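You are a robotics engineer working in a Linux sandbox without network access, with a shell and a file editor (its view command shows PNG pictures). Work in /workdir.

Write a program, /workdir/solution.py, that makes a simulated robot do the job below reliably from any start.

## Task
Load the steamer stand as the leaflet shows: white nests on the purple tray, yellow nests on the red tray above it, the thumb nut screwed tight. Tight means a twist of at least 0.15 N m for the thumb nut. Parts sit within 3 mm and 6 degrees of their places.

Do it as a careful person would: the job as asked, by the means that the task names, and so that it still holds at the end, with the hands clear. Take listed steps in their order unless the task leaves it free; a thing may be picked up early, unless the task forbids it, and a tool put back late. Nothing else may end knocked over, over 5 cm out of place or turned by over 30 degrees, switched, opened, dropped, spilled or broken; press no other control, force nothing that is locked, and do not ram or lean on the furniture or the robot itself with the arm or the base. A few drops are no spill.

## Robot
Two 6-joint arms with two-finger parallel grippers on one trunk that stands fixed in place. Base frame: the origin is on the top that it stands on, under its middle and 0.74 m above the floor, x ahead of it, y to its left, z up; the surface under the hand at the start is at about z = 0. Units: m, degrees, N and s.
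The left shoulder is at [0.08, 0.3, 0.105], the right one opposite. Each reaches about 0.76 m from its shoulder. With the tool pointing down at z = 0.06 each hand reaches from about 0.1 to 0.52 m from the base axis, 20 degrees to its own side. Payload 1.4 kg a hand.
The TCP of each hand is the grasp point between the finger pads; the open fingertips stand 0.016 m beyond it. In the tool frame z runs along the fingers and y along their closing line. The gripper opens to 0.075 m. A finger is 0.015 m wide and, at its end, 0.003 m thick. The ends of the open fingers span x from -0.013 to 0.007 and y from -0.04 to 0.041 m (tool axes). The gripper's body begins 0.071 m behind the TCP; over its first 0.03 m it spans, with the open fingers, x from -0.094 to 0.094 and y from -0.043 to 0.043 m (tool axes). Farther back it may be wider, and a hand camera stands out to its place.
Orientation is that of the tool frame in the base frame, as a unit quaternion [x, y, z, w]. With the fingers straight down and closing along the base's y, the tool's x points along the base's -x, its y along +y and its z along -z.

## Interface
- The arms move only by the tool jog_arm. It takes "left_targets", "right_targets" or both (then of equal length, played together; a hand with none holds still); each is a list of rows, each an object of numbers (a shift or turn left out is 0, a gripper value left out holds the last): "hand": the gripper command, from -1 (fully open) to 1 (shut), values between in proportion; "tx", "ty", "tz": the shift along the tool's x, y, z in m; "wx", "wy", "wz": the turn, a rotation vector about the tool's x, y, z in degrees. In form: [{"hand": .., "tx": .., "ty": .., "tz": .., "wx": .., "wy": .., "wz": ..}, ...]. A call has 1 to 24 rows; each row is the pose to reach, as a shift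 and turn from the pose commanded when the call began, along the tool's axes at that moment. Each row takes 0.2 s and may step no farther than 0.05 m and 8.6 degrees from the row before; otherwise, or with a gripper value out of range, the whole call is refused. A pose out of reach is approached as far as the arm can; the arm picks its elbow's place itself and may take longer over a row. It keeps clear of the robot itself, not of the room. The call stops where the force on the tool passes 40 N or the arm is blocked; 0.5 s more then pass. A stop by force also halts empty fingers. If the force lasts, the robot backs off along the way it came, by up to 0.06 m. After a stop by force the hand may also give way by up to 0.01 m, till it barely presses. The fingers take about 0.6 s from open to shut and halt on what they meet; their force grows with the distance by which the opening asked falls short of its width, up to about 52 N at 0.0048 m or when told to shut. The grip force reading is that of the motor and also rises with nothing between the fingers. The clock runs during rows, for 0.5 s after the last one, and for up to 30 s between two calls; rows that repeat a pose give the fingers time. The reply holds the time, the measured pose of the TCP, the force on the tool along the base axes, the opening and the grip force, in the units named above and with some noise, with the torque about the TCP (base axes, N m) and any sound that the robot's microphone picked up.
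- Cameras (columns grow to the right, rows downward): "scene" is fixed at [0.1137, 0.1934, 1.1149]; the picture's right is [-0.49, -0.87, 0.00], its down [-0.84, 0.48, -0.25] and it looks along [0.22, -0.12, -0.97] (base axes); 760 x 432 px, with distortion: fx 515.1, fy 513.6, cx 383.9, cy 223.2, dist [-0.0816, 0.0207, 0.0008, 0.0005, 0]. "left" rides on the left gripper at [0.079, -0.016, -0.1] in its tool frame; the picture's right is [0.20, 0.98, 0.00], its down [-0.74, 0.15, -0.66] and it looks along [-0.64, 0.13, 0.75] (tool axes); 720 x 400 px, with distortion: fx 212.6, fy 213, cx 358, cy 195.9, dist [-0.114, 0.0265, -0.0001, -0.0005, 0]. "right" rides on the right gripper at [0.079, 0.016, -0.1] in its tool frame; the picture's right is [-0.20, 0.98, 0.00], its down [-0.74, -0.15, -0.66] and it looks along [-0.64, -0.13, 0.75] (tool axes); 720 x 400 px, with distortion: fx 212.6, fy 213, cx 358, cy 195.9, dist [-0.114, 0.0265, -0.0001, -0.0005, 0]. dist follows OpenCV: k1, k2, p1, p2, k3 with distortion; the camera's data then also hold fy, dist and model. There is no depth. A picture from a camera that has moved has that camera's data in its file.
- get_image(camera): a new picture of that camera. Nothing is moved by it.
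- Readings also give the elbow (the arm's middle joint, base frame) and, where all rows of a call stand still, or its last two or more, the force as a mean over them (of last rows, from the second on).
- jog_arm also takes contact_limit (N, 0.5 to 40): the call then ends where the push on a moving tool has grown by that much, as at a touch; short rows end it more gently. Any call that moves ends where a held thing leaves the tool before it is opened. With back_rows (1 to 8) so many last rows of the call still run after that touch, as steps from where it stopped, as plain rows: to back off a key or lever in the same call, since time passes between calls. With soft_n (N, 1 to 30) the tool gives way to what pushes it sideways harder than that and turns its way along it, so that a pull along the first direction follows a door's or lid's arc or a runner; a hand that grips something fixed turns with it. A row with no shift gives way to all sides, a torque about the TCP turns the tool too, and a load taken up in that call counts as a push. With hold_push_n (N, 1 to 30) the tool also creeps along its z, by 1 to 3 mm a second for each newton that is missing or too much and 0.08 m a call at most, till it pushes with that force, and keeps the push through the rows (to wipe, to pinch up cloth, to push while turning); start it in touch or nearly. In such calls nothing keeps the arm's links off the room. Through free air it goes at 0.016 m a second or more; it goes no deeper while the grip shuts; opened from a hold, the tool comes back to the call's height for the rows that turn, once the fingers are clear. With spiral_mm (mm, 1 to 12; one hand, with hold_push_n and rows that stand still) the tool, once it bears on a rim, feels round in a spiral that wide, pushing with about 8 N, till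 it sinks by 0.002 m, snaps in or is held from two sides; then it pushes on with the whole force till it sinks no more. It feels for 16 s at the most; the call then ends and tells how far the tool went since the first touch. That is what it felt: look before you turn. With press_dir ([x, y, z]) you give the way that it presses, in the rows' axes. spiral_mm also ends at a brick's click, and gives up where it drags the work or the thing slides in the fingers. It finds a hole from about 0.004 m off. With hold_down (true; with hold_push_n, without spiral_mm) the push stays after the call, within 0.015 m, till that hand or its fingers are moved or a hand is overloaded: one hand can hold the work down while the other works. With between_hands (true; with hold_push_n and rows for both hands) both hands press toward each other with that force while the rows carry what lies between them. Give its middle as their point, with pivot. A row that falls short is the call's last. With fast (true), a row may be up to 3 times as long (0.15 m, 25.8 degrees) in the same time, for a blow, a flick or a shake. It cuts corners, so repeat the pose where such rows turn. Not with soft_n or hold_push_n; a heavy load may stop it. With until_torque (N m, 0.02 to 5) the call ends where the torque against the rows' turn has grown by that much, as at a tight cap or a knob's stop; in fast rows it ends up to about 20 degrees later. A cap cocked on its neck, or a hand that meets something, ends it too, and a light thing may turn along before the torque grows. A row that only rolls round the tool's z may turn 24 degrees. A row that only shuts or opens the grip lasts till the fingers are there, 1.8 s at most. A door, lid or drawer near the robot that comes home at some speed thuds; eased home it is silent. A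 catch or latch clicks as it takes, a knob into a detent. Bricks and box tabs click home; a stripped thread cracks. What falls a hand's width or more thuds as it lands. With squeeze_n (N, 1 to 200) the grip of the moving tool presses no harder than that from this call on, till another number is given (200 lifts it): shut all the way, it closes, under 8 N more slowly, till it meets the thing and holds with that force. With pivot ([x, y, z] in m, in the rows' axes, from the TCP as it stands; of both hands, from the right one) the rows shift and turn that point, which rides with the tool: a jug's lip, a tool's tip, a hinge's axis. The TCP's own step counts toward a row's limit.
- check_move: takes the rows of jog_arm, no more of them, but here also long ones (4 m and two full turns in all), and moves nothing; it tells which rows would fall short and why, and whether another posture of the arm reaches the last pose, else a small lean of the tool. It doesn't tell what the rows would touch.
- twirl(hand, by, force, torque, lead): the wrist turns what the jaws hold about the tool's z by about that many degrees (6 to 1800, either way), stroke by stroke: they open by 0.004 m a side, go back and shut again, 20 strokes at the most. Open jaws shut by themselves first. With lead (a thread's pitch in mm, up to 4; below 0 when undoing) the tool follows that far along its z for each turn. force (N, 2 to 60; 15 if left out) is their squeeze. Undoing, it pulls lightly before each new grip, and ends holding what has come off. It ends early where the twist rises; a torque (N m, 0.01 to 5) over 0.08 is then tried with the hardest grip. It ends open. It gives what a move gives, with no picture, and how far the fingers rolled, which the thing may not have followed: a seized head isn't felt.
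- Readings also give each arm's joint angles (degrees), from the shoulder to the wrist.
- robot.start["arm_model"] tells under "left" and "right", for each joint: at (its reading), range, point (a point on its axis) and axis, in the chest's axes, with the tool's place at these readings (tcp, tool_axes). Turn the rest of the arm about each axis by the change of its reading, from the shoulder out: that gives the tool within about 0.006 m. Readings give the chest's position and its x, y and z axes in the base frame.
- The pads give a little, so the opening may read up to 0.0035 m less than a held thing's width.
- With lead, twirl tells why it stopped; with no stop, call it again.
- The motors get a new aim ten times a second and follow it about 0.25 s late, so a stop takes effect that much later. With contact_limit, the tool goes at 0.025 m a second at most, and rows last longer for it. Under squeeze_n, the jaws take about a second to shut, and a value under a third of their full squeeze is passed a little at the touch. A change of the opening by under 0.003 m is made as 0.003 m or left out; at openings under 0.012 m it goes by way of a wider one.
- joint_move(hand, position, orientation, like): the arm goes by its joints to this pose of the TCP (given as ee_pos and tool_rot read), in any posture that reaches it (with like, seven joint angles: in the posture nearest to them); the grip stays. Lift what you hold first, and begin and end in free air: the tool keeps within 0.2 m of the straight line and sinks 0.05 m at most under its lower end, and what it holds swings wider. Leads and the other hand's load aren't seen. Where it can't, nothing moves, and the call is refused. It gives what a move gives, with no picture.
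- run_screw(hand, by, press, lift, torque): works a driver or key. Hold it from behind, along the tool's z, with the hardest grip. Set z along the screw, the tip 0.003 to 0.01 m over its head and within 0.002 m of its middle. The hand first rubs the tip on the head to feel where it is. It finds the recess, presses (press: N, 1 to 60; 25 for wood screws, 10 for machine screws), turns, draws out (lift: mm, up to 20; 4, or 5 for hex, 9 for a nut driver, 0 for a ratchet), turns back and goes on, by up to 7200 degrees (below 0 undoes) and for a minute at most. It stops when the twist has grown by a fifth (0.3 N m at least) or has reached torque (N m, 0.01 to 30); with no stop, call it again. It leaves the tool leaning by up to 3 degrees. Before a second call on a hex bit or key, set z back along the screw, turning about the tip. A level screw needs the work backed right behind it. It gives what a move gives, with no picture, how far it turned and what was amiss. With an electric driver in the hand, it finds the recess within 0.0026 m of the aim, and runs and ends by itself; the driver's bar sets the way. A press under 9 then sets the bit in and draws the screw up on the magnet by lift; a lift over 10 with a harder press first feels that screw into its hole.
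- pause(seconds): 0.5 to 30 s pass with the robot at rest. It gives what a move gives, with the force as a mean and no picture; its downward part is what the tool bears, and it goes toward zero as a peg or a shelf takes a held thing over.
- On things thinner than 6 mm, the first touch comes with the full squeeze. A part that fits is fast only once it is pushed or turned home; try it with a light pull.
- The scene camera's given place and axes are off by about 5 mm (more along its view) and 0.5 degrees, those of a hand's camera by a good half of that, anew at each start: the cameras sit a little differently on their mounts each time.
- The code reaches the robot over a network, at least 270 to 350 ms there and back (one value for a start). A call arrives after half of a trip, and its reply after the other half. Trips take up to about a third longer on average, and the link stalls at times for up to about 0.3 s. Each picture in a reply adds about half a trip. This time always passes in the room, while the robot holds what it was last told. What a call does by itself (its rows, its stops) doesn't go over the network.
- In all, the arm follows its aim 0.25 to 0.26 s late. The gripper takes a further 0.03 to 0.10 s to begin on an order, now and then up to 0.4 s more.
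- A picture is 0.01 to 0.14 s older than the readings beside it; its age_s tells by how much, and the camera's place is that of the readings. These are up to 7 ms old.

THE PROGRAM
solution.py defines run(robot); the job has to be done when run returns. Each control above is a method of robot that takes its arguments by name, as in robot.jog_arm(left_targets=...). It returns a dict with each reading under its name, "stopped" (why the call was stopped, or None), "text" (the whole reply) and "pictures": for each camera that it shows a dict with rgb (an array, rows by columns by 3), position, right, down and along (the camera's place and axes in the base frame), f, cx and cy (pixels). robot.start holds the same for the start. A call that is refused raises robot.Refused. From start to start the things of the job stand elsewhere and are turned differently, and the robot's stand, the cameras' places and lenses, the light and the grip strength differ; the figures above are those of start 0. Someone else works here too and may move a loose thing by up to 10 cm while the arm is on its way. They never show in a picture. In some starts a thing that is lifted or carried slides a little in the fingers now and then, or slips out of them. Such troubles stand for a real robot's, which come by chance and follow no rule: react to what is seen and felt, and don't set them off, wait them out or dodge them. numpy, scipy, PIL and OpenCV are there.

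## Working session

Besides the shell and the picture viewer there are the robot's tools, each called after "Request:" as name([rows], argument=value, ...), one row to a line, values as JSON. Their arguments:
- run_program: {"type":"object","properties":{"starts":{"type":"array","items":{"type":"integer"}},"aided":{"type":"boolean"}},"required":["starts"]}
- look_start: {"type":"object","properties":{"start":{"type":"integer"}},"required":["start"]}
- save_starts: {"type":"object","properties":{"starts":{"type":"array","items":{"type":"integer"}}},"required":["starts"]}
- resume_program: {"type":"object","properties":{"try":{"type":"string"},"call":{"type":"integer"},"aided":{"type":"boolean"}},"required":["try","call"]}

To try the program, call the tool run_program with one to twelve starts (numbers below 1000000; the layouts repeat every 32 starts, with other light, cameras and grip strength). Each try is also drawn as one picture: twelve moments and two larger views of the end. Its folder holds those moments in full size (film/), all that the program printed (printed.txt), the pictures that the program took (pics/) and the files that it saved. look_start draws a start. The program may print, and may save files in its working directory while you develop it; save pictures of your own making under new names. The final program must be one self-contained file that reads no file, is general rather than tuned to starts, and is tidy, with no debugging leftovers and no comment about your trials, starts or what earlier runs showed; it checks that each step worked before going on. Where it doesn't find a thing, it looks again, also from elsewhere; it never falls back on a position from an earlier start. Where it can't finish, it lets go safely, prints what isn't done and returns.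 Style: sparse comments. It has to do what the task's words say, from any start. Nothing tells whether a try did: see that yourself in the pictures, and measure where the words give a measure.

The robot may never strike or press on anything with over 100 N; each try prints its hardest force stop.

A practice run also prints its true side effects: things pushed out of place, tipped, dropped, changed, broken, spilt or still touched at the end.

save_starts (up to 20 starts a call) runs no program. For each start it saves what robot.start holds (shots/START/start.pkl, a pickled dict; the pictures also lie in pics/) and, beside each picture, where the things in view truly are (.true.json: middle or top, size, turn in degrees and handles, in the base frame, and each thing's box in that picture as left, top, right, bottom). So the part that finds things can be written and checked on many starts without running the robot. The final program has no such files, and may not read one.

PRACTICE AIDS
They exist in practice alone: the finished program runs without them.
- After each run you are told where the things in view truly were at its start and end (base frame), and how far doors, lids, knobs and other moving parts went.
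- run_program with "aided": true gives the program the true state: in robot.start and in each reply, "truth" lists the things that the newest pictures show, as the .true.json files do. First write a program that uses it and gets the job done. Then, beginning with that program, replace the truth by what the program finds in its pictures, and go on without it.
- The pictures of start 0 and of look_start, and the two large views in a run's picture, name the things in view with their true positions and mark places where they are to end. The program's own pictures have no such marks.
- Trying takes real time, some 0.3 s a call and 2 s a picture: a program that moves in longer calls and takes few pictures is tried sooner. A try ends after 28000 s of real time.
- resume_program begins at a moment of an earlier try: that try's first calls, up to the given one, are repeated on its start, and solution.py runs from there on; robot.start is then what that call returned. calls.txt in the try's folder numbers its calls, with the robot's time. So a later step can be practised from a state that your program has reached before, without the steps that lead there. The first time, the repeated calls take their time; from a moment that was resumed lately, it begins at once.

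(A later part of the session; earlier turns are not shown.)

Request:
run_program(starts=[4,147,150,153,110,112,120,10,23,5,28,6], aided=true)

```text
start 4: the program ran to its end; ended at 1986 s after 900 calls; force stops 0; side effects: none; picture: runs/026_start4/film.png
truly, at the start (base frame, m): steamer stand middle [0.361, 0.082, 0.074], turned 138.0 degrees; purple lined steaming tray middle [0.425, 0.348, 0.025], turned 25.0 degrees; white noodle nest middle [0.467, -0.039, 0.009], turned 5.0 degrees; white noodle nest middle [0.572, 0.079, 0.009], turned 75.0 degrees; white noodle nest middle [0.547, 0.203, 0.009], turned 99.0 degrees; white noodle nest middle [0.657, 0.167, 0.009], turned -171.0 degrees; red lined steaming tray middle [0.13, -0.098, 0.025], turned -44.0 degrees; yellow noodle nest middle [0.29, 0.211, 0.009], turned -104.0 degrees; yellow noodle nest middle [0.372, -0.334, 0.009], turned -68.0 degrees; yellow noodle nest middle [0.326, -0.178, 0.009], turned 127.0 degrees; yellow noodle nest middle [0.252, -0.275, 0.009], turned -136.0 degrees; thumb nut middle [0.28, -0.011, 0.012], turned -95.0 degrees; stiff dough ball middle [0.643, 0.481, 0.023], turned 45.0 degrees; plunger cap middle [0.697, 0.378, 0.011], turned 45.0 degrees; steamer leaflet middle [0.602, -0.122, 0.133], turned -135.0 degrees; stiff dough ball middle [0.686, 0.523, 0.023], turned 45.0 degrees
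truly, at the end (base frame, m): purple lined steaming tray middle [0.362, 0.083, 0.057], turned -42.0 degrees; red lined steaming tray middle [0.361, 0.082, 0.107], turned 48.0 degrees; yellow noodle nest middle [0.319, 0.12, 0.097], turned -81.0 degrees; yellow noodle nest middle [0.401, 0.126, 0.097], turned -19.0 degrees; yellow noodle nest middle [0.404, 0.043, 0.097], turned 133.0 degrees; yellow noodle nest middle [0.323, 0.038, 0.097], turned -63.0 degrees; thumb nut middle [0.361, 0.082, 0.144], turned -101.0 degrees
the yellow nest is not seen in the hand
the thumb nut is not to be seen
the thumb nut is not to be seen
the thumb nut does not go over the stud
the thumb nut is not to be seen
The stand is loaded and the thumb nut is tight.

start 147: the program ran to its end; ended at 1441 s after 651 calls; force stops 0; side effects: none; picture: runs/026_start147/film.png
truly, at the start (base frame, m): steamer stand middle [0.325, 0.059, 0.074], turned -88.0 degrees; purple lined steaming tray middle [0.27, 0.287, 0.025], turned 65.0 degrees; white noodle nest middle [0.478, 0.197, 0.009], turned -107.0 degrees; white noodle nest middle [0.633, 0.369, 0.009], turned -103.0 degrees; white noodle nest middle [0.504, 0.31, 0.009], turned 160.0 degrees; white noodle nest middle [0.494, 0.423, 0.009], turned 48.0 degrees; red lined steaming tray middle [0.307, -0.268, 0.025], turned 73.0 degrees; yellow noodle nest middle [0.467, 0.094, 0.009], turned -130.0 degrees; yellow noodle nest middle [0.494, -0.034, 0.009], turned 151.0 degrees; yellow noodle nest middle [0.497, -0.13, 0.009], turned 157.0 degrees; yellow noodle nest middle [0.608, -0.241, 0.009], turned 116.0 degrees; plunger cap middle [0.375, 0.51, 0.011], turned 90.0 degrees; stiff dough ball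 middle [0.265, 0.545, 0.023], turned 90.0 degrees; plunger peg middle [0.375, 0.585, 0.053], turned 90.0 degrees; stiff dough ball middle [0.265, 0.605, 0.023], turned 90.0 degrees; steamer leaflet middle [0.663, 0.042, 0.133], turned -91.0 degrees
truly, at the end (base frame, m): steamer stand middle [0.325, 0.059, 0.074], turned -88.0 degrees; purple lined steaming tray middle [0.325, 0.059, 0.057], turned 4.0 degrees; white noodle nest middle [0.266, 0.055, 0.047], turned -142.0 degrees; white noodle nest middle [0.322, 0.116, 0.047], turned 171.0 degrees; white noodle nest middle [0.384, 0.064, 0.047], turned 79.0 degrees; red lined steaming tray middle [0.325, 0.059, 0.107], turned 96.0 degrees; yellow noodle nest middle [0.267, 0.052, 0.097], turned 4.0 degrees; yellow noodle nest middle [0.32, 0.116, 0.097], turned 98.0 degrees; yellow noodle nest middle [0.382, 0.065, 0.097], turned -171.0 degrees; yellow noodle nest middle [0.33, 0.0, 0.097], turned 121.0 degrees; thumb nut middle [0.325, 0.059, 0.144], turned 39.0 degrees; stiff dough ball middle [0.265, 0.545, 0.023], turned 90.0 degrees; stiff dough ball middle [0.265, 0.605, 0.023], turned 90.0 degrees; stiff dough ball middle [0.265, 0.665, 0.023], turned 90.0 degrees; plunger peg middle [0.375, 0.585, 0.053], turned 90.0 degrees; plunger cap middle [0.375, 0.51, 0.011], turned 90.0 degrees
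The stand is loaded and the thumb nut is tight.

start 150: the program ran to its end; ended at 2131 s after 971 calls; force stops 0; side effects: none; picture: runs/026_start150/film.png
truly, at the start (base frame, m): steamer stand middle [0.298, 0.139, 0.074], turned 98.0 degrees; purple lined steaming tray middle [0.29, 0.433, 0.025], turned 8.0 degrees; white noodle nest middle [0.449, 0.233, 0.009], turned -90.0 degrees; white noodle nest middle [0.496, 0.31, 0.009], turned 103.0 degrees; white noodle nest middle [0.506, 0.412, 0.009], turned 163.0 degrees; white noodle nest middle [0.631, 0.5, 0.009], turned -68.0 degrees; red lined steaming tray middle [0.325, -0.129, 0.025], turned 176.0 degrees; yellow noodle nest middle [0.446, 0.149, 0.009], turned -176.0 degrees; yellow noodle nest middle [0.452, 0.054, 0.009], turned 171.0 degrees; yellow noodle nest middle [0.486, -0.068, 0.009], turned 178.0 degrees; yellow noodle nest middle [0.626, -0.13, 0.009], turned -164.0 degrees; thumb nut middle [0.157, 0.106, 0.012], turned 82.0 degrees; steamer leaflet middle [0.675, 0.176, 0.133], turned -89.0 degrees; plunger cap middle [0.375, 0.61, 0.011], turned 90.0 degrees; stiff dough ball middle [0.265, 0.645, 0.023], turned 90.0 degrees; plunger peg middle [0.375, 0.685, 0.053], turned 90.0 degrees
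truly, at the end (base frame, m): purple lined steaming tray middle [0.298, 0.139, 0.057], turned -82.0 degrees; white noodle nest middle [0.307, 0.081, 0.047], turned 8.0 degrees; white noodle nest middle [0.241, 0.131, 0.047], turned -103.0 degrees; red lined steaming tray middle [0.298, 0.139, 0.107], turned -172.0 degrees; yellow noodle nest middle [0.29, 0.196, 0.097], turned 79.0 degrees; yellow noodle nest middle [0.24, 0.131, 0.097], turned -163.0 degrees; thumb nut middle [0.155, 0.131, 0.016], turned 22.0 degrees; plunger peg middle [0.375, 0.685, 0.053], turned 90.0 degrees
the left arm stopped: stopped in row 7 (left hand): the held thing left the tool; the commanded pose is now the measured one
the thumb nut has slipped out of the hand
the thumb nut is not to be seen
the thumb nut is not to be seen
the thumb nut is not to be seen
the thumb nut is not to be seen
the thumb nut is not to be seen
the thumb nut is not to be seen
the thumb nut is not to be seen
Not done: the thumb nut is not in place; the thumb nut is not tight

start 153: the program ran to its end; ended at 1321 s after 584 calls; force stops 0; side effects: none; picture: runs/026_start153/film.png
truly, at the start (base frame, m): steamer stand middle [0.342, 0.169, 0.074], turned -87.0 degrees; purple lined steaming tray middle [0.287, 0.43, 0.025], turned -6.0 degrees; white noodle nest middle [0.495, 0.165, 0.009], turned -169.0 degrees; white noodle nest middle [0.144, 0.14, 0.009], turned 75.0 degrees; white noodle nest middle [0.465, 0.382, 0.009], turned 42.0 degrees; white noodle nest middle [0.445, 0.524, 0.009], turned 14.0 degrees; red lined steaming tray middle [0.278, -0.14, 0.025], turned -101.0 degrees; yellow noodle nest middle [0.503, 0.287, 0.009], turned 168.0 degrees;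 yellow noodle nest middle [0.503, 0.034, 0.009], turned 128.0 degrees; yellow noodle nest middle [0.541, -0.082, 0.009], turned -165.0 degrees; yellow noodle nest middle [0.577, -0.195, 0.009], turned 112.0 degrees; thumb nut middle [0.173, 0.057, 0.012], turned 132.0 degrees; steamer leaflet middle [0.666, 0.219, 0.133], turned -92.0 degrees; plunger cap middle [0.375, 0.61, 0.011], turned 90.0 degrees; stiff dough ball middle [0.265, 0.645, 0.023], turned 90.0 degrees; plunger peg middle [0.375, 0.685, 0.053], turned 90.0 degrees
truly, at the end (base frame, m): steamer stand middle [0.342, 0.169, 0.074], turned -88.0 degrees; purple lined steaming tray middle [0.343, 0.169, 0.057], turned -89.0 degrees; white noodle nest middle [0.4, 0.17, 0.047], turned -142.0 degrees; white noodle nest middle [0.341, 0.227, 0.047], turned 177.0 degrees; white noodle nest middle [0.285, 0.168, 0.047], turned -151.0 degrees; red lined steaming tray middle [0.343, 0.169, 0.107], turned -88.0 degrees; yellow noodle nest middle [0.341, 0.227, 0.097], turned 147.0 degrees; yellow noodle nest middle [0.401, 0.172, 0.097], turned 126.0 degrees; yellow noodle nest middle [0.346, 0.112, 0.097], turned -135.0 degrees; yellow noodle nest middle [0.286, 0.167, 0.097], turned 140.0 degrees; thumb nut middle [0.342, 0.169, 0.144], turned 156.0 degrees; stiff dough ball middle [0.265, 0.645, 0.023], turned 90.0 degrees; stiff dough ball middle [0.265, 0.705, 0.023], turned 90.0 degrees; plunger peg middle [0.375, 0.685, 0.053], turned 90.0 degrees; plunger cap middle [0.375, 0.61, 0.011], turned 90.0 degrees
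The stand is loaded and the thumb nut is tight.

start 110: the program ran to its end; ended at 1309 s after 613 calls; force stops 0; side effects: none; picture: runs/026_start110/film.png
truly, at the start (base frame, m): steamer stand middle [0.365, -0.232, 0.074], turned -91.0 degrees; purple lined steaming tray middle [0.21, 0.034, 0.025], turned 133.0 degrees; white noodle nest middle [0.495, -0.18, 0.009], turned 90.0 degrees; white noodle nest middle [0.496, -0.081, 0.009], turned 131.0 degrees; white noodle nest middle [0.416, 0.088, 0.009], turned 35.0 degrees; white noodle nest middle [0.596, 0.119, 0.009], turned -166.0 degrees; red lined steaming tray middle [0.228, -0.504, 0.025], turned 19.0 degrees; yellow noodle nest middle [0.507, -0.279, 0.009], turned -20.0 degrees; yellow noodle nest middle [0.629, -0.586, 0.009], turned -131.0 degrees; yellow noodle nest middle [0.467, -0.418, 0.009], turned 92.0 degrees; yellow noodle nest middle [0.432, -0.575, 0.009], turned 91.0 degrees; thumb nut middle [0.225, -0.287, 0.012], turned -121.0 degrees; plunger peg middle [0.375, 0.285, 0.053], turned 90.0 degrees; plunger cap middle [0.375, 0.21, 0.011], turned 90.0 degrees; knurled collar middle [0.375, 0.375, 0.007], turned 90.0 degrees; pale plunger bar middle [0.485, 0.34, 0.008], turned -91.0 degrees
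truly, at the end (base frame, m): steamer stand middle [0.365, -0.232, 0.074], turned -91.0 degrees; purple lined steaming tray middle [0.365, -0.231, 0.057], turned 89.0 degrees; white noodle nest middle [0.423, -0.232, 0.047], turned 68.0 degrees; white noodle nest middle [0.364, -0.288, 0.047], turned -19.0 degrees; white noodle nest middle [0.308, -0.231, 0.047], turned -21.0 degrees; white noodle nest middle [0.365, -0.172, 0.047], turned 152.0 degrees; red lined steaming tray middle [0.365, -0.232, 0.107], turned 88.0 degrees; yellow noodle nest middle [0.367, -0.173, 0.097], turned 113.0 degrees; yellow noodle nest middle [0.364, -0.29, 0.097], turned -53.0 degrees; yellow noodle nest middle [0.308, -0.23, 0.097], turned 109.0 degrees; yellow noodle nest middle [0.424, -0.233, 0.097], turned 138.0 degrees; thumb nut middle [0.365, -0.232, 0.144], turned -180.0 degrees; six-sided die ring middle [0.27, 0.67, 0.018], turned -90.0 degrees; stiff dough ball middle [0.265, 0.365, 0.023], turned 90.0 degrees; stiff dough ball middle [0.265, 0.305, 0.023], turned 90.0 degrees
The stand is loaded and the thumb nut is tight.

start 112: the program ran to its end; ended at 1316 s after 610 calls; force stops 0; side effects: none; picture: runs/026_start112/film.png
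truly, at the start (base frame, m): steamer stand middle [0.322, -0.115, 0.074], turned -81.0 degrees; purple lined steaming tray middle [0.229, 0.139, 0.025], turned 75.0 degrees; white noodle nest middle [0.489, -0.054, 0.009], turned 86.0 degrees; white noodle nest middle [0.562, 0.226, 0.009], turned -137.0 degrees; white noodle nest middle [0.423, 0.063, 0.009], turned 106.0 degrees; white noodle nest middle [0.413, 0.209, 0.009], turned 30.0 degrees; red lined steaming tray middle [0.296, -0.52, 0.025], turned -153.0 degrees; yellow noodle nest middle [0.408, -0.292, 0.009], turned -148.0 degrees; yellow noodle nest middle [0.262, -0.305, 0.009], turned -13.0 degrees; yellow noodle nest middle [0.498, -0.323, 0.009], turned 172.0 degrees; yellow noodle nest middle [0.55, -0.463, 0.009], turned -138.0 degrees; thumb nut middle [0.141, -0.154, 0.012], turned -57.0 degrees; plunger cap middle [0.375, 0.31, 0.011], turned 90.0 degrees; plunger peg middle [0.375, 0.385, 0.053], turned 90.0 degrees; stiff dough ball middle [0.265, 0.345, 0.023], turned 90.0 degrees; stiff dough ball middle [0.265, 0.405, 0.023], turned 90.0 degrees
truly, at the end (base frame, m): steamer stand middle [0.322, -0.115, 0.074], turned -81.0 degrees; purple lined steaming tray middle [0.322, -0.115, 0.057], turned 99.0 degrees; white noodle nest middle [0.33, -0.173, 0.047], turned -167.0 degrees; white noodle nest middle [0.266, -0.124, 0.047], turned -128.0 degrees; white noodle nest middle [0.38, -0.106, 0.047], turned 63.0 degrees; white noodle nest middle [0.313, -0.057, 0.047], turned 57.0 degrees; red lined steaming tray middle [0.322, -0.115, 0.107], turned -81.0 degrees; yellow noodle nest middle [0.312, -0.057, 0.097], turned -91.0 degrees; yellow noodle nest middle [0.265, -0.124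, 0.097], turned 15.0 degrees; yellow noodle nest middle [0.33, -0.173, 0.097], turned -102.0 degrees; yellow noodle nest middle [0.378, -0.105, 0.097], turned -100.0 degrees; thumb nut middle [0.322, -0.115, 0.144], turned -157.0 degrees; stiff dough ball middle [0.265, 0.465, 0.023], turned 90.0 degrees; stiff dough ball middle [0.265, 0.405, 0.023], turned 90.0 degrees; stiff dough ball middle [0.265, 0.345, 0.023], turned 90.0 degrees; knurled collar middle [0.375, 0.475, 0.007], turned 90.0 degrees
The stand is loaded and the thumb nut is tight.

start 120: the program ran to its end; ended at 1524 s after 695 calls; force stops 0; side effects: none; picture: runs/026_start120/film.png
truly, at the start (base frame, m): steamer stand middle [0.233, -0.024, 0.074], turned 80.0 degrees; purple lined steaming tray middle [0.295, 0.228, 0.025], turned 124.0 degrees; white noodle nest middle [0.386, 0.027, 0.009], turned -154.0 degrees; white noodle nest middle [0.493, 0.309, 0.009], turned 111.0 degrees; white noodle nest middle [0.506, 0.155, 0.009], turned 140.0 degrees; white noodle nest middle [0.578, 0.279, 0.009], turned 166.0 degrees; red lined steaming tray middle [0.299, -0.351, 0.025], turned 177.0 degrees; yellow noodle nest middle [0.389, -0.181, 0.009], turned 12.0 degrees; yellow noodle nest middle [0.516, -0.156, 0.009], turned -101.0 degrees; yellow noodle nest middle [0.589, -0.292, 0.009], turned -140.0 degrees; yellow noodle nest middle [0.537, -0.442, 0.009], turned 95.0 degrees; thumb nut middle [0.314, -0.178, 0.012], turned 47.0 degrees; plunger cap middle [0.375, 0.41, 0.011], turned 90.0 degrees; plunger peg middle [0.375, 0.485, 0.053], turned 90.0 degrees; stiff dough ball middle [0.265, 0.445, 0.023], turned 90.0 degrees; stiff dough ball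 middle [0.265, 0.505, 0.023], turned 90.0 degrees
truly, at the end (base frame, m): steamer stand middle [0.233, -0.024, 0.074], turned 80.0 degrees; purple lined steaming tray middle [0.234, -0.025, 0.057], turned 81.0 degrees; white noodle nest middle [0.291, -0.034, 0.047], turned -150.0 degrees; white noodle nest middle [0.226, -0.083, 0.047], turned 36.0 degrees; white noodle nest middle [0.242, 0.032, 0.047], turned 64.0 degrees; white noodle nest middle [0.176, -0.016, 0.047], turned 80.0 degrees; red lined steaming tray middle [0.233, -0.024, 0.107], turned -98.0 degrees; yellow noodle nest middle [0.291, -0.032, 0.097], turned 22.0 degrees; yellow noodle nest middle [0.224, -0.082, 0.097], turned -152.0 degrees; yellow noodle nest middle [0.176, -0.017, 0.097], turned -164.0 degrees; yellow noodle nest middle [0.241, 0.032, 0.097], turned -180.0 degrees; thumb nut middle [0.233, -0.024, 0.144], turned 49.0 degrees; stiff dough ball middle [0.265, 0.505, 0.023], turned 90.0 degrees; stiff dough ball middle [0.265, 0.445, 0.023], turned 90.0 degrees; plunger peg middle [0.375, 0.485, 0.053], turned 90.0 degrees; knurled collar middle [0.375, 0.575, 0.007], turned 90.0 degrees
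the purple tray is not to be seen
The stand is loaded and the thumb nut is tight.

start 10: the program ran to its end; ended at 1458 s after 640 calls; force stops 0; side effects: none; picture: runs/026_start10/film.png
truly, at the start (base frame, m): steamer stand middle [0.337, -0.213, 0.074], turned -73.0 degrees; purple lined steaming tray middle [0.284, 0.056, 0.025], turned 14.0 degrees; white noodle nest middle [0.519, -0.18, 0.009], turned 93.0 degrees; white noodle nest middle [0.506, -0.094, 0.009], turned 134.0 degrees; white noodle nest middle [0.502, 0.033, 0.009], turned 177.0 degrees; white noodle nest middle [0.588, 0.078, 0.009], turned -154.0 degrees; red lined steaming tray middle [0.216, -0.572, 0.025], turned 142.0 degrees; yellow noodle nest middle [0.493, -0.278, 0.009], turned -121.0 degrees; yellow noodle nest middle [0.449, -0.369, 0.009], turned 79.0 degrees; yellow noodle nest middle [0.428, -0.489, 0.009], turned 54.0 degrees; yellow noodle nest middle [0.505, -0.623, 0.009], turned 168.0 degrees; thumb nut middle [0.158, -0.307, 0.012], turned -156.0 degrees; plunger peg middle [0.375, 0.285, 0.053], turned 90.0 degrees; plunger cap middle [0.375, 0.21, 0.011], turned 90.0 degrees; knurled collar middle [0.375, 0.375, 0.007], turned 90.0 degrees; pale plunger bar middle [0.485, 0.34, 0.008], turned -91.0 degrees
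truly, at the end (base frame, m): steamer stand middle [0.337, -0.213, 0.074], turned -73.0 degrees; purple lined steaming tray middle [0.338, -0.213, 0.057], turned 17.0 degrees; white noodle nest middle [0.395, -0.196, 0.047], turned 41.0 degrees; white noodle nest middle [0.355, -0.269, 0.047], turned -33.0 degrees; white noodle nest middle [0.284, -0.229, 0.047], turned 169.0 degrees; white noodle nest middle [0.322, -0.156, 0.047], turned -166.0 degrees; red lined steaming tray middle [0.338, -0.213, 0.107], turned -164.0 degrees; yellow noodle nest middle [0.284, -0.229, 0.097], turned -25.0 degrees; yellow noodle nest middle [0.355, -0.268, 0.097], turned 61.0 degrees; yellow noodle nest middle [0.322, -0.156, 0.097], turned 146.0 degrees; yellow noodle nest middle [0.394, -0.196, 0.097], turned -130.0 degrees; thumb nut middle [0.337, -0.213, 0.144], turned 5.0 degrees; stiff dough ball middle [0.265, 0.365, 0.023], turned 90.0 degrees; stiff dough ball middle [0.265, 0.305, 0.023], turned 90.0 degrees
The stand is loaded and the thumb nut is tight.

start 23: the program ran to its end; ended at 1321 s after 609 calls; force stops 0; side effects: none; picture: runs/026_start23/film.png
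truly, at the start (base frame, m): steamer stand middle [0.298, -0.187, 0.074], turned -1.0 degrees; purple lined steaming tray middle [0.276, 0.014, 0.025], turned -88.0 degrees; white noodle nest middle [0.442, -0.202, 0.009], turned -174.0 degrees; white noodle nest middle [0.464, -0.093, 0.009], turned 119.0 degrees; white noodle nest middle [0.458, 0.019, 0.009], turned 34.0 degrees; white noodle nest middle [0.562, 0.075, 0.009], turned -146.0 degrees; red lined steaming tray middle [0.215, -0.524, 0.025], turned -151.0 degrees; yellow noodle nest middle [0.412, -0.421, 0.009], turned -163.0 degrees; yellow noodle nest middle [0.443, -0.308, 0.009], turned -111.0 degrees; yellow noodle nest middle [0.362, -0.342, 0.009], turned 1.0 degrees; yellow noodle nest middle [0.474, -0.629, 0.009], turned -98.0 degrees; thumb nut middle [0.165, -0.326, 0.012], turned -168.0 degrees; plunger peg middle [0.375, 0.285, 0.053], turned 90.0 degrees; plunger cap middle [0.375, 0.21, 0.011], turned 90.0 degrees; knurled collar middle [0.375, 0.375, 0.007], turned 90.0 degrees; pale plunger bar middle [0.485, 0.34, 0.008], turned -91.0 degrees
truly, at the end (base frame, m): steamer stand middle [0.298, -0.187, 0.074], turned -1.0 degrees; purple lined steaming tray middle [0.298, -0.187, 0.057], turned -91.0 degrees; white noodle nest middle [0.298, -0.244, 0.047], turned 123.0 degrees; white noodle nest middle [0.357, -0.188, 0.047], turned 95.0 degrees; white noodle nest middle [0.242, -0.186, 0.047], turned 0.0 degrees; white noodle nest middle [0.3, -0.129, 0.047], turned 148.0 degrees; red lined steaming tray middle [0.298, -0.187, 0.107], turned -91.0 degrees; yellow noodle nest middle [0.301, -0.129, 0.097], turned -91.0 degrees; yellow noodle nest middle [0.241, -0.186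, 0.097], turned -110.0 degrees; yellow noodle nest middle [0.297, -0.244, 0.097], turned -30.0 degrees; yellow noodle nest middle [0.357, -0.187, 0.097], turned -47.0 degrees; thumb nut middle [0.298, -0.187, 0.144], turned 11.0 degrees; stiff dough ball middle [0.265, 0.365, 0.023], turned 90.0 degrees; stiff dough ball middle [0.265, 0.305, 0.023], turned 90.0 degrees
The stand is loaded and the thumb nut is tight.

start 5: the program ran to its end; ended at 1256 s after 595 calls; force stops 0; side effects: none; picture: runs/026_start5/film.png
truly, at the start (base frame, m): steamer stand middle [0.34, -0.251, 0.074], turned -81.0 degrees; purple lined steaming tray middle [0.229, -0.017, 0.025], turned -99.0 degrees; white noodle nest middle [0.485, -0.203, 0.009], turned 89.0 degrees; white noodle nest middle [0.409, -0.035, 0.009], turned 53.0 degrees; white noodle nest middle [0.506, -0.014, 0.009], turned 118.0 degrees; white noodle nest middle [0.444, 0.095, 0.009], turned 144.0 degrees; red lined steaming tray middle [0.171, -0.526, 0.025], turned 118.0 degrees; yellow noodle nest middle [0.504, -0.317, 0.009], turned 91.0 degrees; yellow noodle nest middle [0.425, -0.441, 0.009], turned 90.0 degrees; yellow noodle nest middle [0.56, -0.552, 0.009], turned 138.0 degrees; yellow noodle nest middle [0.464, -0.607, 0.009], turned -43.0 degrees; thumb nut middle [0.17, -0.273, 0.012], turned 117.0 degrees; plunger peg middle [0.375, 0.285, 0.053], turned 90.0 degrees; plunger cap middle [0.375, 0.21, 0.011], turned 90.0 degrees; knurled collar middle [0.375, 0.375, 0.007], turned 90.0 degrees; pale plunger bar middle [0.485, 0.34, 0.008], turned -91.0 degrees
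truly, at the end (base frame, m): steamer stand middle [0.34, -0.251, 0.074], turned -81.0 degrees; purple lined steaming tray middle [0.341, -0.251, 0.057], turned -171.0 degrees; white noodle nest middle [0.399, -0.242, 0.047], turned 84.0 degrees; white noodle nest middle [0.351, -0.309, 0.047], turned -22.0 degrees; white noodle nest middle [0.332, -0.194, 0.047], turned 84.0 degrees; white noodle nest middle [0.285, -0.26, 0.047], turned 94.0 degrees; red lined steaming tray middle [0.341, -0.251, 0.107], turned -170.0 degrees; yellow noodle nest middle [0.351, -0.308, 0.097], turned -18.0 degrees; yellow noodle nest middle [0.285, -0.263, 0.097], turned 129.0 degrees; yellow noodle nest middle [0.398, -0.241, 0.097], turned 179.0 degrees; yellow noodle nest middle [0.329, -0.194, 0.097], turned 69.0 degrees; thumb nut middle [0.34, -0.251, 0.144], turned 124.0 degrees; stiff dough ball middle [0.265, 0.365, 0.023], turned 90.0 degrees; stiff dough ball middle [0.265, 0.305, 0.023], turned 90.0 degrees
The stand is loaded and the thumb nut is tight.

start 28: the program ran to its end; ended at 1516 s after 726 calls; force stops 0; side effects: none; picture: runs/026_start28/film.png
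truly, at the start (base frame, m): steamer stand middle [0.335, -0.247, 0.074], turned -102.0 degrees; purple lined steaming tray middle [0.324, 0.061, 0.025], turned -6.0 degrees; white noodle nest middle [0.474, -0.186, 0.009], turned 91.0 degrees; white noodle nest middle [0.499, -0.071, 0.009], turned 143.0 degrees; white noodle nest middle [0.571, 0.047, 0.009], turned 102.0 degrees; white noodle nest middle [0.568, 0.141, 0.009], turned -8.0 degrees; red lined steaming tray middle [0.228, -0.531, 0.025], turned -50.0 degrees; yellow noodle nest middle [0.512, -0.335, 0.009], turned 152.0 degrees; yellow noodle nest middle [0.431, -0.599, 0.009], turned -157.0 degrees; yellow noodle nest middle [0.424, -0.483, 0.009], turned 61.0 degrees; yellow noodle nest middle [0.578, -0.523, 0.009], turned 164.0 degrees; thumb nut middle [0.176, -0.299, 0.012], turned 61.0 degrees; plunger peg middle [0.375, 0.285, 0.053], turned 90.0 degrees; plunger cap middle [0.375, 0.21, 0.011], turned 90.0 degrees; knurled collar middle [0.375, 0.375, 0.007], turned 90.0 degrees; pale plunger bar middle [0.485, 0.34, 0.008], turned -91.0 degrees
truly, at the end (base frame, m): purple lined steaming tray middle [0.335, -0.246, 0.057], turned -11.0 degrees; red lined steaming tray middle [0.334, -0.247, 0.107], turned -12.0 degrees; yellow noodle nest middle [0.279, -0.235, 0.097], turned 139.0 degrees; yellow noodle nest middle [0.392, -0.258, 0.097], turned -109.0 degrees; yellow noodle nest middle [0.347, -0.189, 0.097], turned 125.0 degrees; yellow noodle nest middle [0.323, -0.303, 0.097], turned 173.0 degrees; thumb nut middle [0.335, -0.247, 0.144], turned 120.0 degrees; six-sided die ring middle [0.27, 0.67, 0.018], turned -90.0 degrees; stiff dough ball middle [0.265, 0.365, 0.023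], turned 90.0 degrees; stiff dough ball middle [0.265, 0.305, 0.023], turned 90.0 degrees
the thumb nut does not go over the stud
The stand is loaded and the thumb nut is tight.

start 6: the program ran to its end; ended at 1516 s after 716 calls; force stops 0; side effects: none; picture: runs/026_start6/film.png
truly, at the start (base frame, m): steamer stand middle [0.351, -0.212, 0.074], turned -89.0 degrees; purple lined steaming tray middle [0.199, 0.044, 0.025], turned 69.0 degrees; white noodle nest middle [0.483, -0.225, 0.009], turned 92.0 degrees; white noodle nest middle [0.463, -0.075, 0.009], turned 131.0 degrees; white noodle nest middle [0.388, 0.054, 0.009], turned -156.0 degrees; white noodle nest middle [0.563, 0.127, 0.009], turned -159.0 degrees; red lined steaming tray middle [0.235, -0.488, 0.025], turned -75.0 degrees; yellow noodle nest middle [0.416, -0.411, 0.009], turned 151.0 degrees; yellow noodle nest middle [0.17, -0.285, 0.009], turned 19.0 degrees; yellow noodle nest middle [0.439, -0.568, 0.009], turned 164.0 degrees; yellow noodle nest middle [0.646, -0.532, 0.009], turned 0.0 degrees; thumb nut middle [0.24, -0.325, 0.012], turned 90.0 degrees; plunger peg middle [0.375, 0.285, 0.053], turned 90.0 degrees; plunger cap middle [0.375, 0.21, 0.011], turned 90.0 degrees; knurled collar middle [0.375, 0.375, 0.007], turned 90.0 degrees; pale plunger bar middle [0.485, 0.34, 0.008], turned -91.0 degrees
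truly, at the end (base frame, m): purple lined steaming tray middle [0.351, -0.212, 0.057], turned 2.0 degrees; red lined steaming tray middle [0.351, -0.212, 0.107], turned 1.0 degrees; yellow noodle nest middle [0.35, -0.154, 0.097], turned -136.0 degrees; yellow noodle nest middle [0.408, -0.211, 0.097], turned 58.0 degrees; yellow noodle nest middle [0.293, -0.213, 0.097], turned -143.0 degrees; yellow noodle nest middle [0.351, -0.27, 0.097], turned 77.0 degrees; thumb nut middle [0.351, -0.212, 0.144], turned 35.0 degrees; six-sided die ring middle [0.27, 0.67, 0.018], turned -90.0 degrees; stiff dough ball middle [0.265, 0.365, 0.023], turned 90.0 degrees; stiff dough ball middle [0.265, 0.305, 0.023], turned 90.0 degrees
the right arm stopped: right hand out of reach, approached as far as the arm can
the right arm stopped: right hand out of reach, approached as far as the arm can
The stand is loaded and the thumb nut is tight.
```

```bash
cd /workdir; cp -r src src_026; for r in runs/026_*; do echo "== $r"; grep -E "TROUBLE|misses|  ! " $r/notes.txt | grep -v "torque grew" | cut -c1-260; done
```

```text
== runs/026_start10
 309.1 #132 misses 3 [0.4 0.5 0.5 0.4 0.7 0.6 0.1 0.4 0.1 1.2 0.5 0.2 0.1 0.2 0.5 0.4 0.1 0.2 0.  0.3 0.2 0.2 0.3 0.3 0.8 0.8 0.4 0.2 0.4 0.3 0.2 0.5]
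== runs/026_start110
 293.6 #131 misses 3 [0.2 0.6 0.5 0.7 1.2 0.4 0.2 0.3 0.2 0.5 0.5 0.4 0.1 0.1 0.  0.1 0.3 0.4 0.1 0.2 0.4 1.1 0.7 0.6]
== runs/026_start112
 308.1 #135 misses 3 [0.6 0.8 0.5 0.3 1.5 0.1 1.1 1.8 1.6 0.3 0.7 0.1 0.3 0.2 0.2 0.1 0.1 0.2 0.  0.2 0.1 0.5 0.7 0.6 1.5 0.2 0.2 2.2 2.2]
== runs/026_start120
 304.7 #134 misses 3 [0.4 0.3 0.9 0.2 0.3 0.4 1.  0.5 0.4 0.5 2.1 0.5 0.5 0.1 0.1 0.2 0.3 0.2 0.2 0.3 0.  0.3 0.3 0.4 0.4 0.6 0.2 0.2 0.4 0.6 1.5 1.  0.6 0.5 0.1 2. ]
 627.5 #293 TROUBLE the purple tray is not to be seen ['    ~~~^^^^^^^^^^^', '    self.check_hold(arm, self.confirm(arm, tray, .006))', '  File "solution.py", line 1525, in confirm']
== runs/026_start147
 304.0 #134 misses 3 [0.2 0.6 0.5 1.  0.2 0.7 1.5 1.8 0.2 0.4 0.5 1.  0.2 0.5 0.3 0.3 0.3 0.6 0.  0.1 0.2 0.1 0.3 0.4 0.1 0.2 0.3 0.3 0.6 0.4 1.8 1.  0.6 0.3 0.3 0.6]
== runs/026_start150
 288.4 #131 misses 3 [0.3 0.3 0.4 0.4 0.6 0.2 0.5 0.9 0.6 0.6 0.  1.1 0.4 0.3 0.1 0.1 0.2 0.2 0.3 0.2 0.2 0.2 0.5 0.1 0.3 0.8 0.6 0.4 0.3 0.3 0.5 0.9 0.7 0.2 0.6]
 913.1 #435   ! jog_arm {'stopped': 'stopped in row 7 (left hand): the held thing left the tool; the commanded pose is now the measured one', 'stopped in row 7 (left hand)': 'the held thing left the tool; the commanded pose is now the measured one'}
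 913.1 #435 TROUBLE the left arm stopped: stopped in row 7 (left hand): the held thing left the tool; the commanded pose is now the measured one ['    ~~~~~~~~~~~^^^^^^^^^^^^^^^^^^^^^^^^^^^^^^^^^^^^^', '    self.send(np.vstack([aims, aims[-1], self.ahead(Q[-1]
1035.5 #487 TROUBLE the thumb nut is not to be seen ['    ~~~~~~~~~~~~~^^^^^^^^^^^^^^^^^^^^^^^^^^^^^^^^^^^^^^^^^', '    return self.confirm(arm, part, .02)', '  File "solution.py", line 1525, in confirm']
1155.4 #537 TROUBLE the thumb nut is not to be seen ['    ~~~~~~~~~~~~~^^^^^^^^^^^^^^^^^^^^^^^^^^^^^^^^^^^^^^^^^', '    return self.confirm(arm, part, .02)', '  File "solution.py", line 1525, in confirm']
1268.9 #585 TROUBLE the thumb nut is not to be seen ['    ~~~~~~~~~~~~~^^^^^^^^^^^^^^^^^^^^^^^^^^^^^^^^^^^^^^^^^', '    return self.confirm(arm, part, .02)', '  File "solution.py", line 1525, in confirm']
1486.5 #680 TROUBLE the thumb nut is not to be seen ['    ~~~~~~~~~~~~~^^^^^^^^^^^^^^^^^^^^^^^^^^^^^^^^^^^^^^^^^', '    return self.confirm(arm, part, .02)', '  File "solution.py", line 1525, in confirm']
1700.8 #778 TROUBLE the thumb nut is not to be seen ['    ~~~~~~~~~~~~~^^^^^^^^^^^^^^^^^^^^^^^^^^^^^^^^^^^^^^^^^', '    return self.confirm(arm, part, .02)', '  File "solution.py", line 1525, in confirm']
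1905.1 #871 TROUBLE the thumb nut is not to be seen ['    ~~~~~~~~~~~~~^^^^^^^^^^^^^^^^^^^^^^^^^^^^^^^^^^^^^^^^^', '    return self.confirm(arm, part, .02)', '  File "solution.py", line 1525, in confirm']
2118.0 #968 TROUBLE the thumb nut is not to be seen ['    ~~~~~~~~~~~~~^^^^^^^^^^^^^^^^^^^^^^^^^^^^^^^^^^^^^^^^^', '    return self.confirm(arm, part, .02)', '  File "solution.py", line 1525, in confirm']
== runs/026_start153
 296.7 #131 misses 3 [0.1 0.3 0.3 0.6 0.9 0.7 0.4 0.6 0.4 0.4 0.4 0.6 0.2 0.2 0.3 0.4 0.1 0.7 0.3 0.3 0.5 0.1 0.3 0.3 0.9 0.1 0.8 0.2 0.8 0.9 0.2 0.2 0.6]
== runs/026_start23
 299.1 #133 misses 3 [0.4 0.3 0.5 0.8 0.5 0.3 0.6 0.2 0.9 1.7 1.5 0.3 0.4 0.5 1.  0.7 0.1 0.2 0.3 0.  0.2 0.2 0.2 0.2 0.5 0.4 0.1 0.8 0.3 0.7 0.7 1.2 1.1]
== runs/026_start28
 292.2 #132 misses 3 [0.4 0.1 0.3 0.9 1.4 0.3 1.1 0.6 1.2 1.4 0.4 0.6 0.3 0.1 0.4 0.1 0.7 0.7 0.3 0.3 0.2 0.2 0.9 0.5 1.1 0.9 1.7 0.7 0.7 0.8 1.  0.8 1.4]
 966.9 #500 TROUBLE the thumb nut does not go over the stud ['    ~~~~~~~~~~^^', '    put(arm, seat)', '  File "solution.py", line 1786, in seat_nut']
== runs/026_start4
 312.9 #132 misses 3 [0.1 0.8 0.3 0.5 0.6 1.5 0.2 0.9 1.3 0.2 0.2 0.  0.4 0.2 0.3 0.2 0.1 0.2 0.2 0.2 0.2 0.3 0.4 1.  0.7 0.2 1.2 0.4 0.8 2.2]
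 882.5 #411 TROUBLE the yellow nest is not seen in the hand ['    ~~~^^^^^^^^^^^', '    self.check_hold(arm, self.confirm(arm, tray, .006))', '  File "solution.py", line 1568, in check_hold']
1080.9 #498 TROUBLE the thumb nut is not to be seen ['    ~~~~~~~~~^^^^^^^^^^^^^^^^^', '    self.confirm(arm, part, .004)', '  File "solution.py", line 1525, in confirm']
1196.6 #550 TROUBLE the thumb nut is not to be seen ['    ~~~~~~~~~^^^^^^^^^^^^^^^^^', '    self.confirm(arm, part, .004)', '  File "solution.py", line 1525, in confirm']
1413.0 #666 TROUBLE the thumb nut does not go over the stud ['    ~~~~~~~~~~^^', '    put(arm, seat)', '  File "solution.py", line 1786, in seat_nut']
1435.0 #677 TROUBLE the thumb nut is not to be seen ['           ~~~~~~~~~~~~~^^^^^^^^^^^', '    self.confirm(arm, part, .02)', '  File "solution.py", line 1525, in confirm']
== runs/026_start5
 298.1 #133 misses 4 [0.4 0.3 0.6 0.8 2.  0.4 0.3 2.1 1.5 0.4 0.5 0.2 0.1 0.9 0.1 0.1 0.1 0.1 0.1 0.1 0.2 0.3 1.  0.4 1.4 0.6 1.8 1.5 0.7 1.2 1.8]
== runs/026_start6
 303.0 #135 misses 3 [0.4 0.5 0.9 1.2 0.3 1.9 2.3 1.9 0.4 0.5 0.4 0.2 0.3 0.8 0.1 0.2 0.4 0.4 0.1 0.5 0.1 0.5 1.1 0.8 0.6 0.3 0.4 2.3]
 791.8 #391   ! jog_arm {'right hand out of reach, approached as far as the arm can': "row 3 (row 3: the arm would meet the robot's body; short by 0.004 m and 1.0 degrees)"}
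 791.8 #391 TROUBLE the right arm stopped: right hand out of reach, approached as far as the arm can ['    ~~~~~~~~~~~^^^^^^^^^^^^^^^^^^^^^^^^^^^^^^^^^^^^^', '    self.send(np.vstack([aims, aims[-1], self.ahead(Q[-1])]), width, **options)', '  File "solution.p
 949.0 #467   ! jog_arm {'right hand out of reach, approached as far as the arm can': "row 3 (row 3: the arm would meet the robot's body; short by 0.006 m and 1.0 degrees)"}
 949.0 #467 TROUBLE the right arm stopped: right hand out of reach, approached as far as the arm can ['    ~~~~~~~~~~~^^^^^^^^^^^^^^^^^^^^^^^^^^^^^^^^^^^^^', '    self.send(np.vstack([aims, aims[-1], self.ahead(Q[-1])]), width, **options)', '  File "solution.p
```

```bash
cd /workdir && ls && wc -l src/*.py && ls runs | tail -20
```

```text
dev
pics
runs
shots
solution.py
src
src_020
src_021
src_026
start0
   134 src/a_geo.py
   294 src/b_arm.py
   315 src/c_see.py
    86 src/d_map.py
   202 src/e_room.py
   292 src/f_eyes.py
   168 src/g_plan.py
   269 src/h_hands.py
   110 src/i_nut.py
   172 src/j_job.py
  2042 total
025_start147
025_start150
025_start153
025_start23
025_start28
025_start4
025_start5
025_start6
026_start10
026_start110
026_start112
026_start120
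026_start147
026_start150
026_start153
026_start23
026_start28
026_start4
026_start5
026_start6
```

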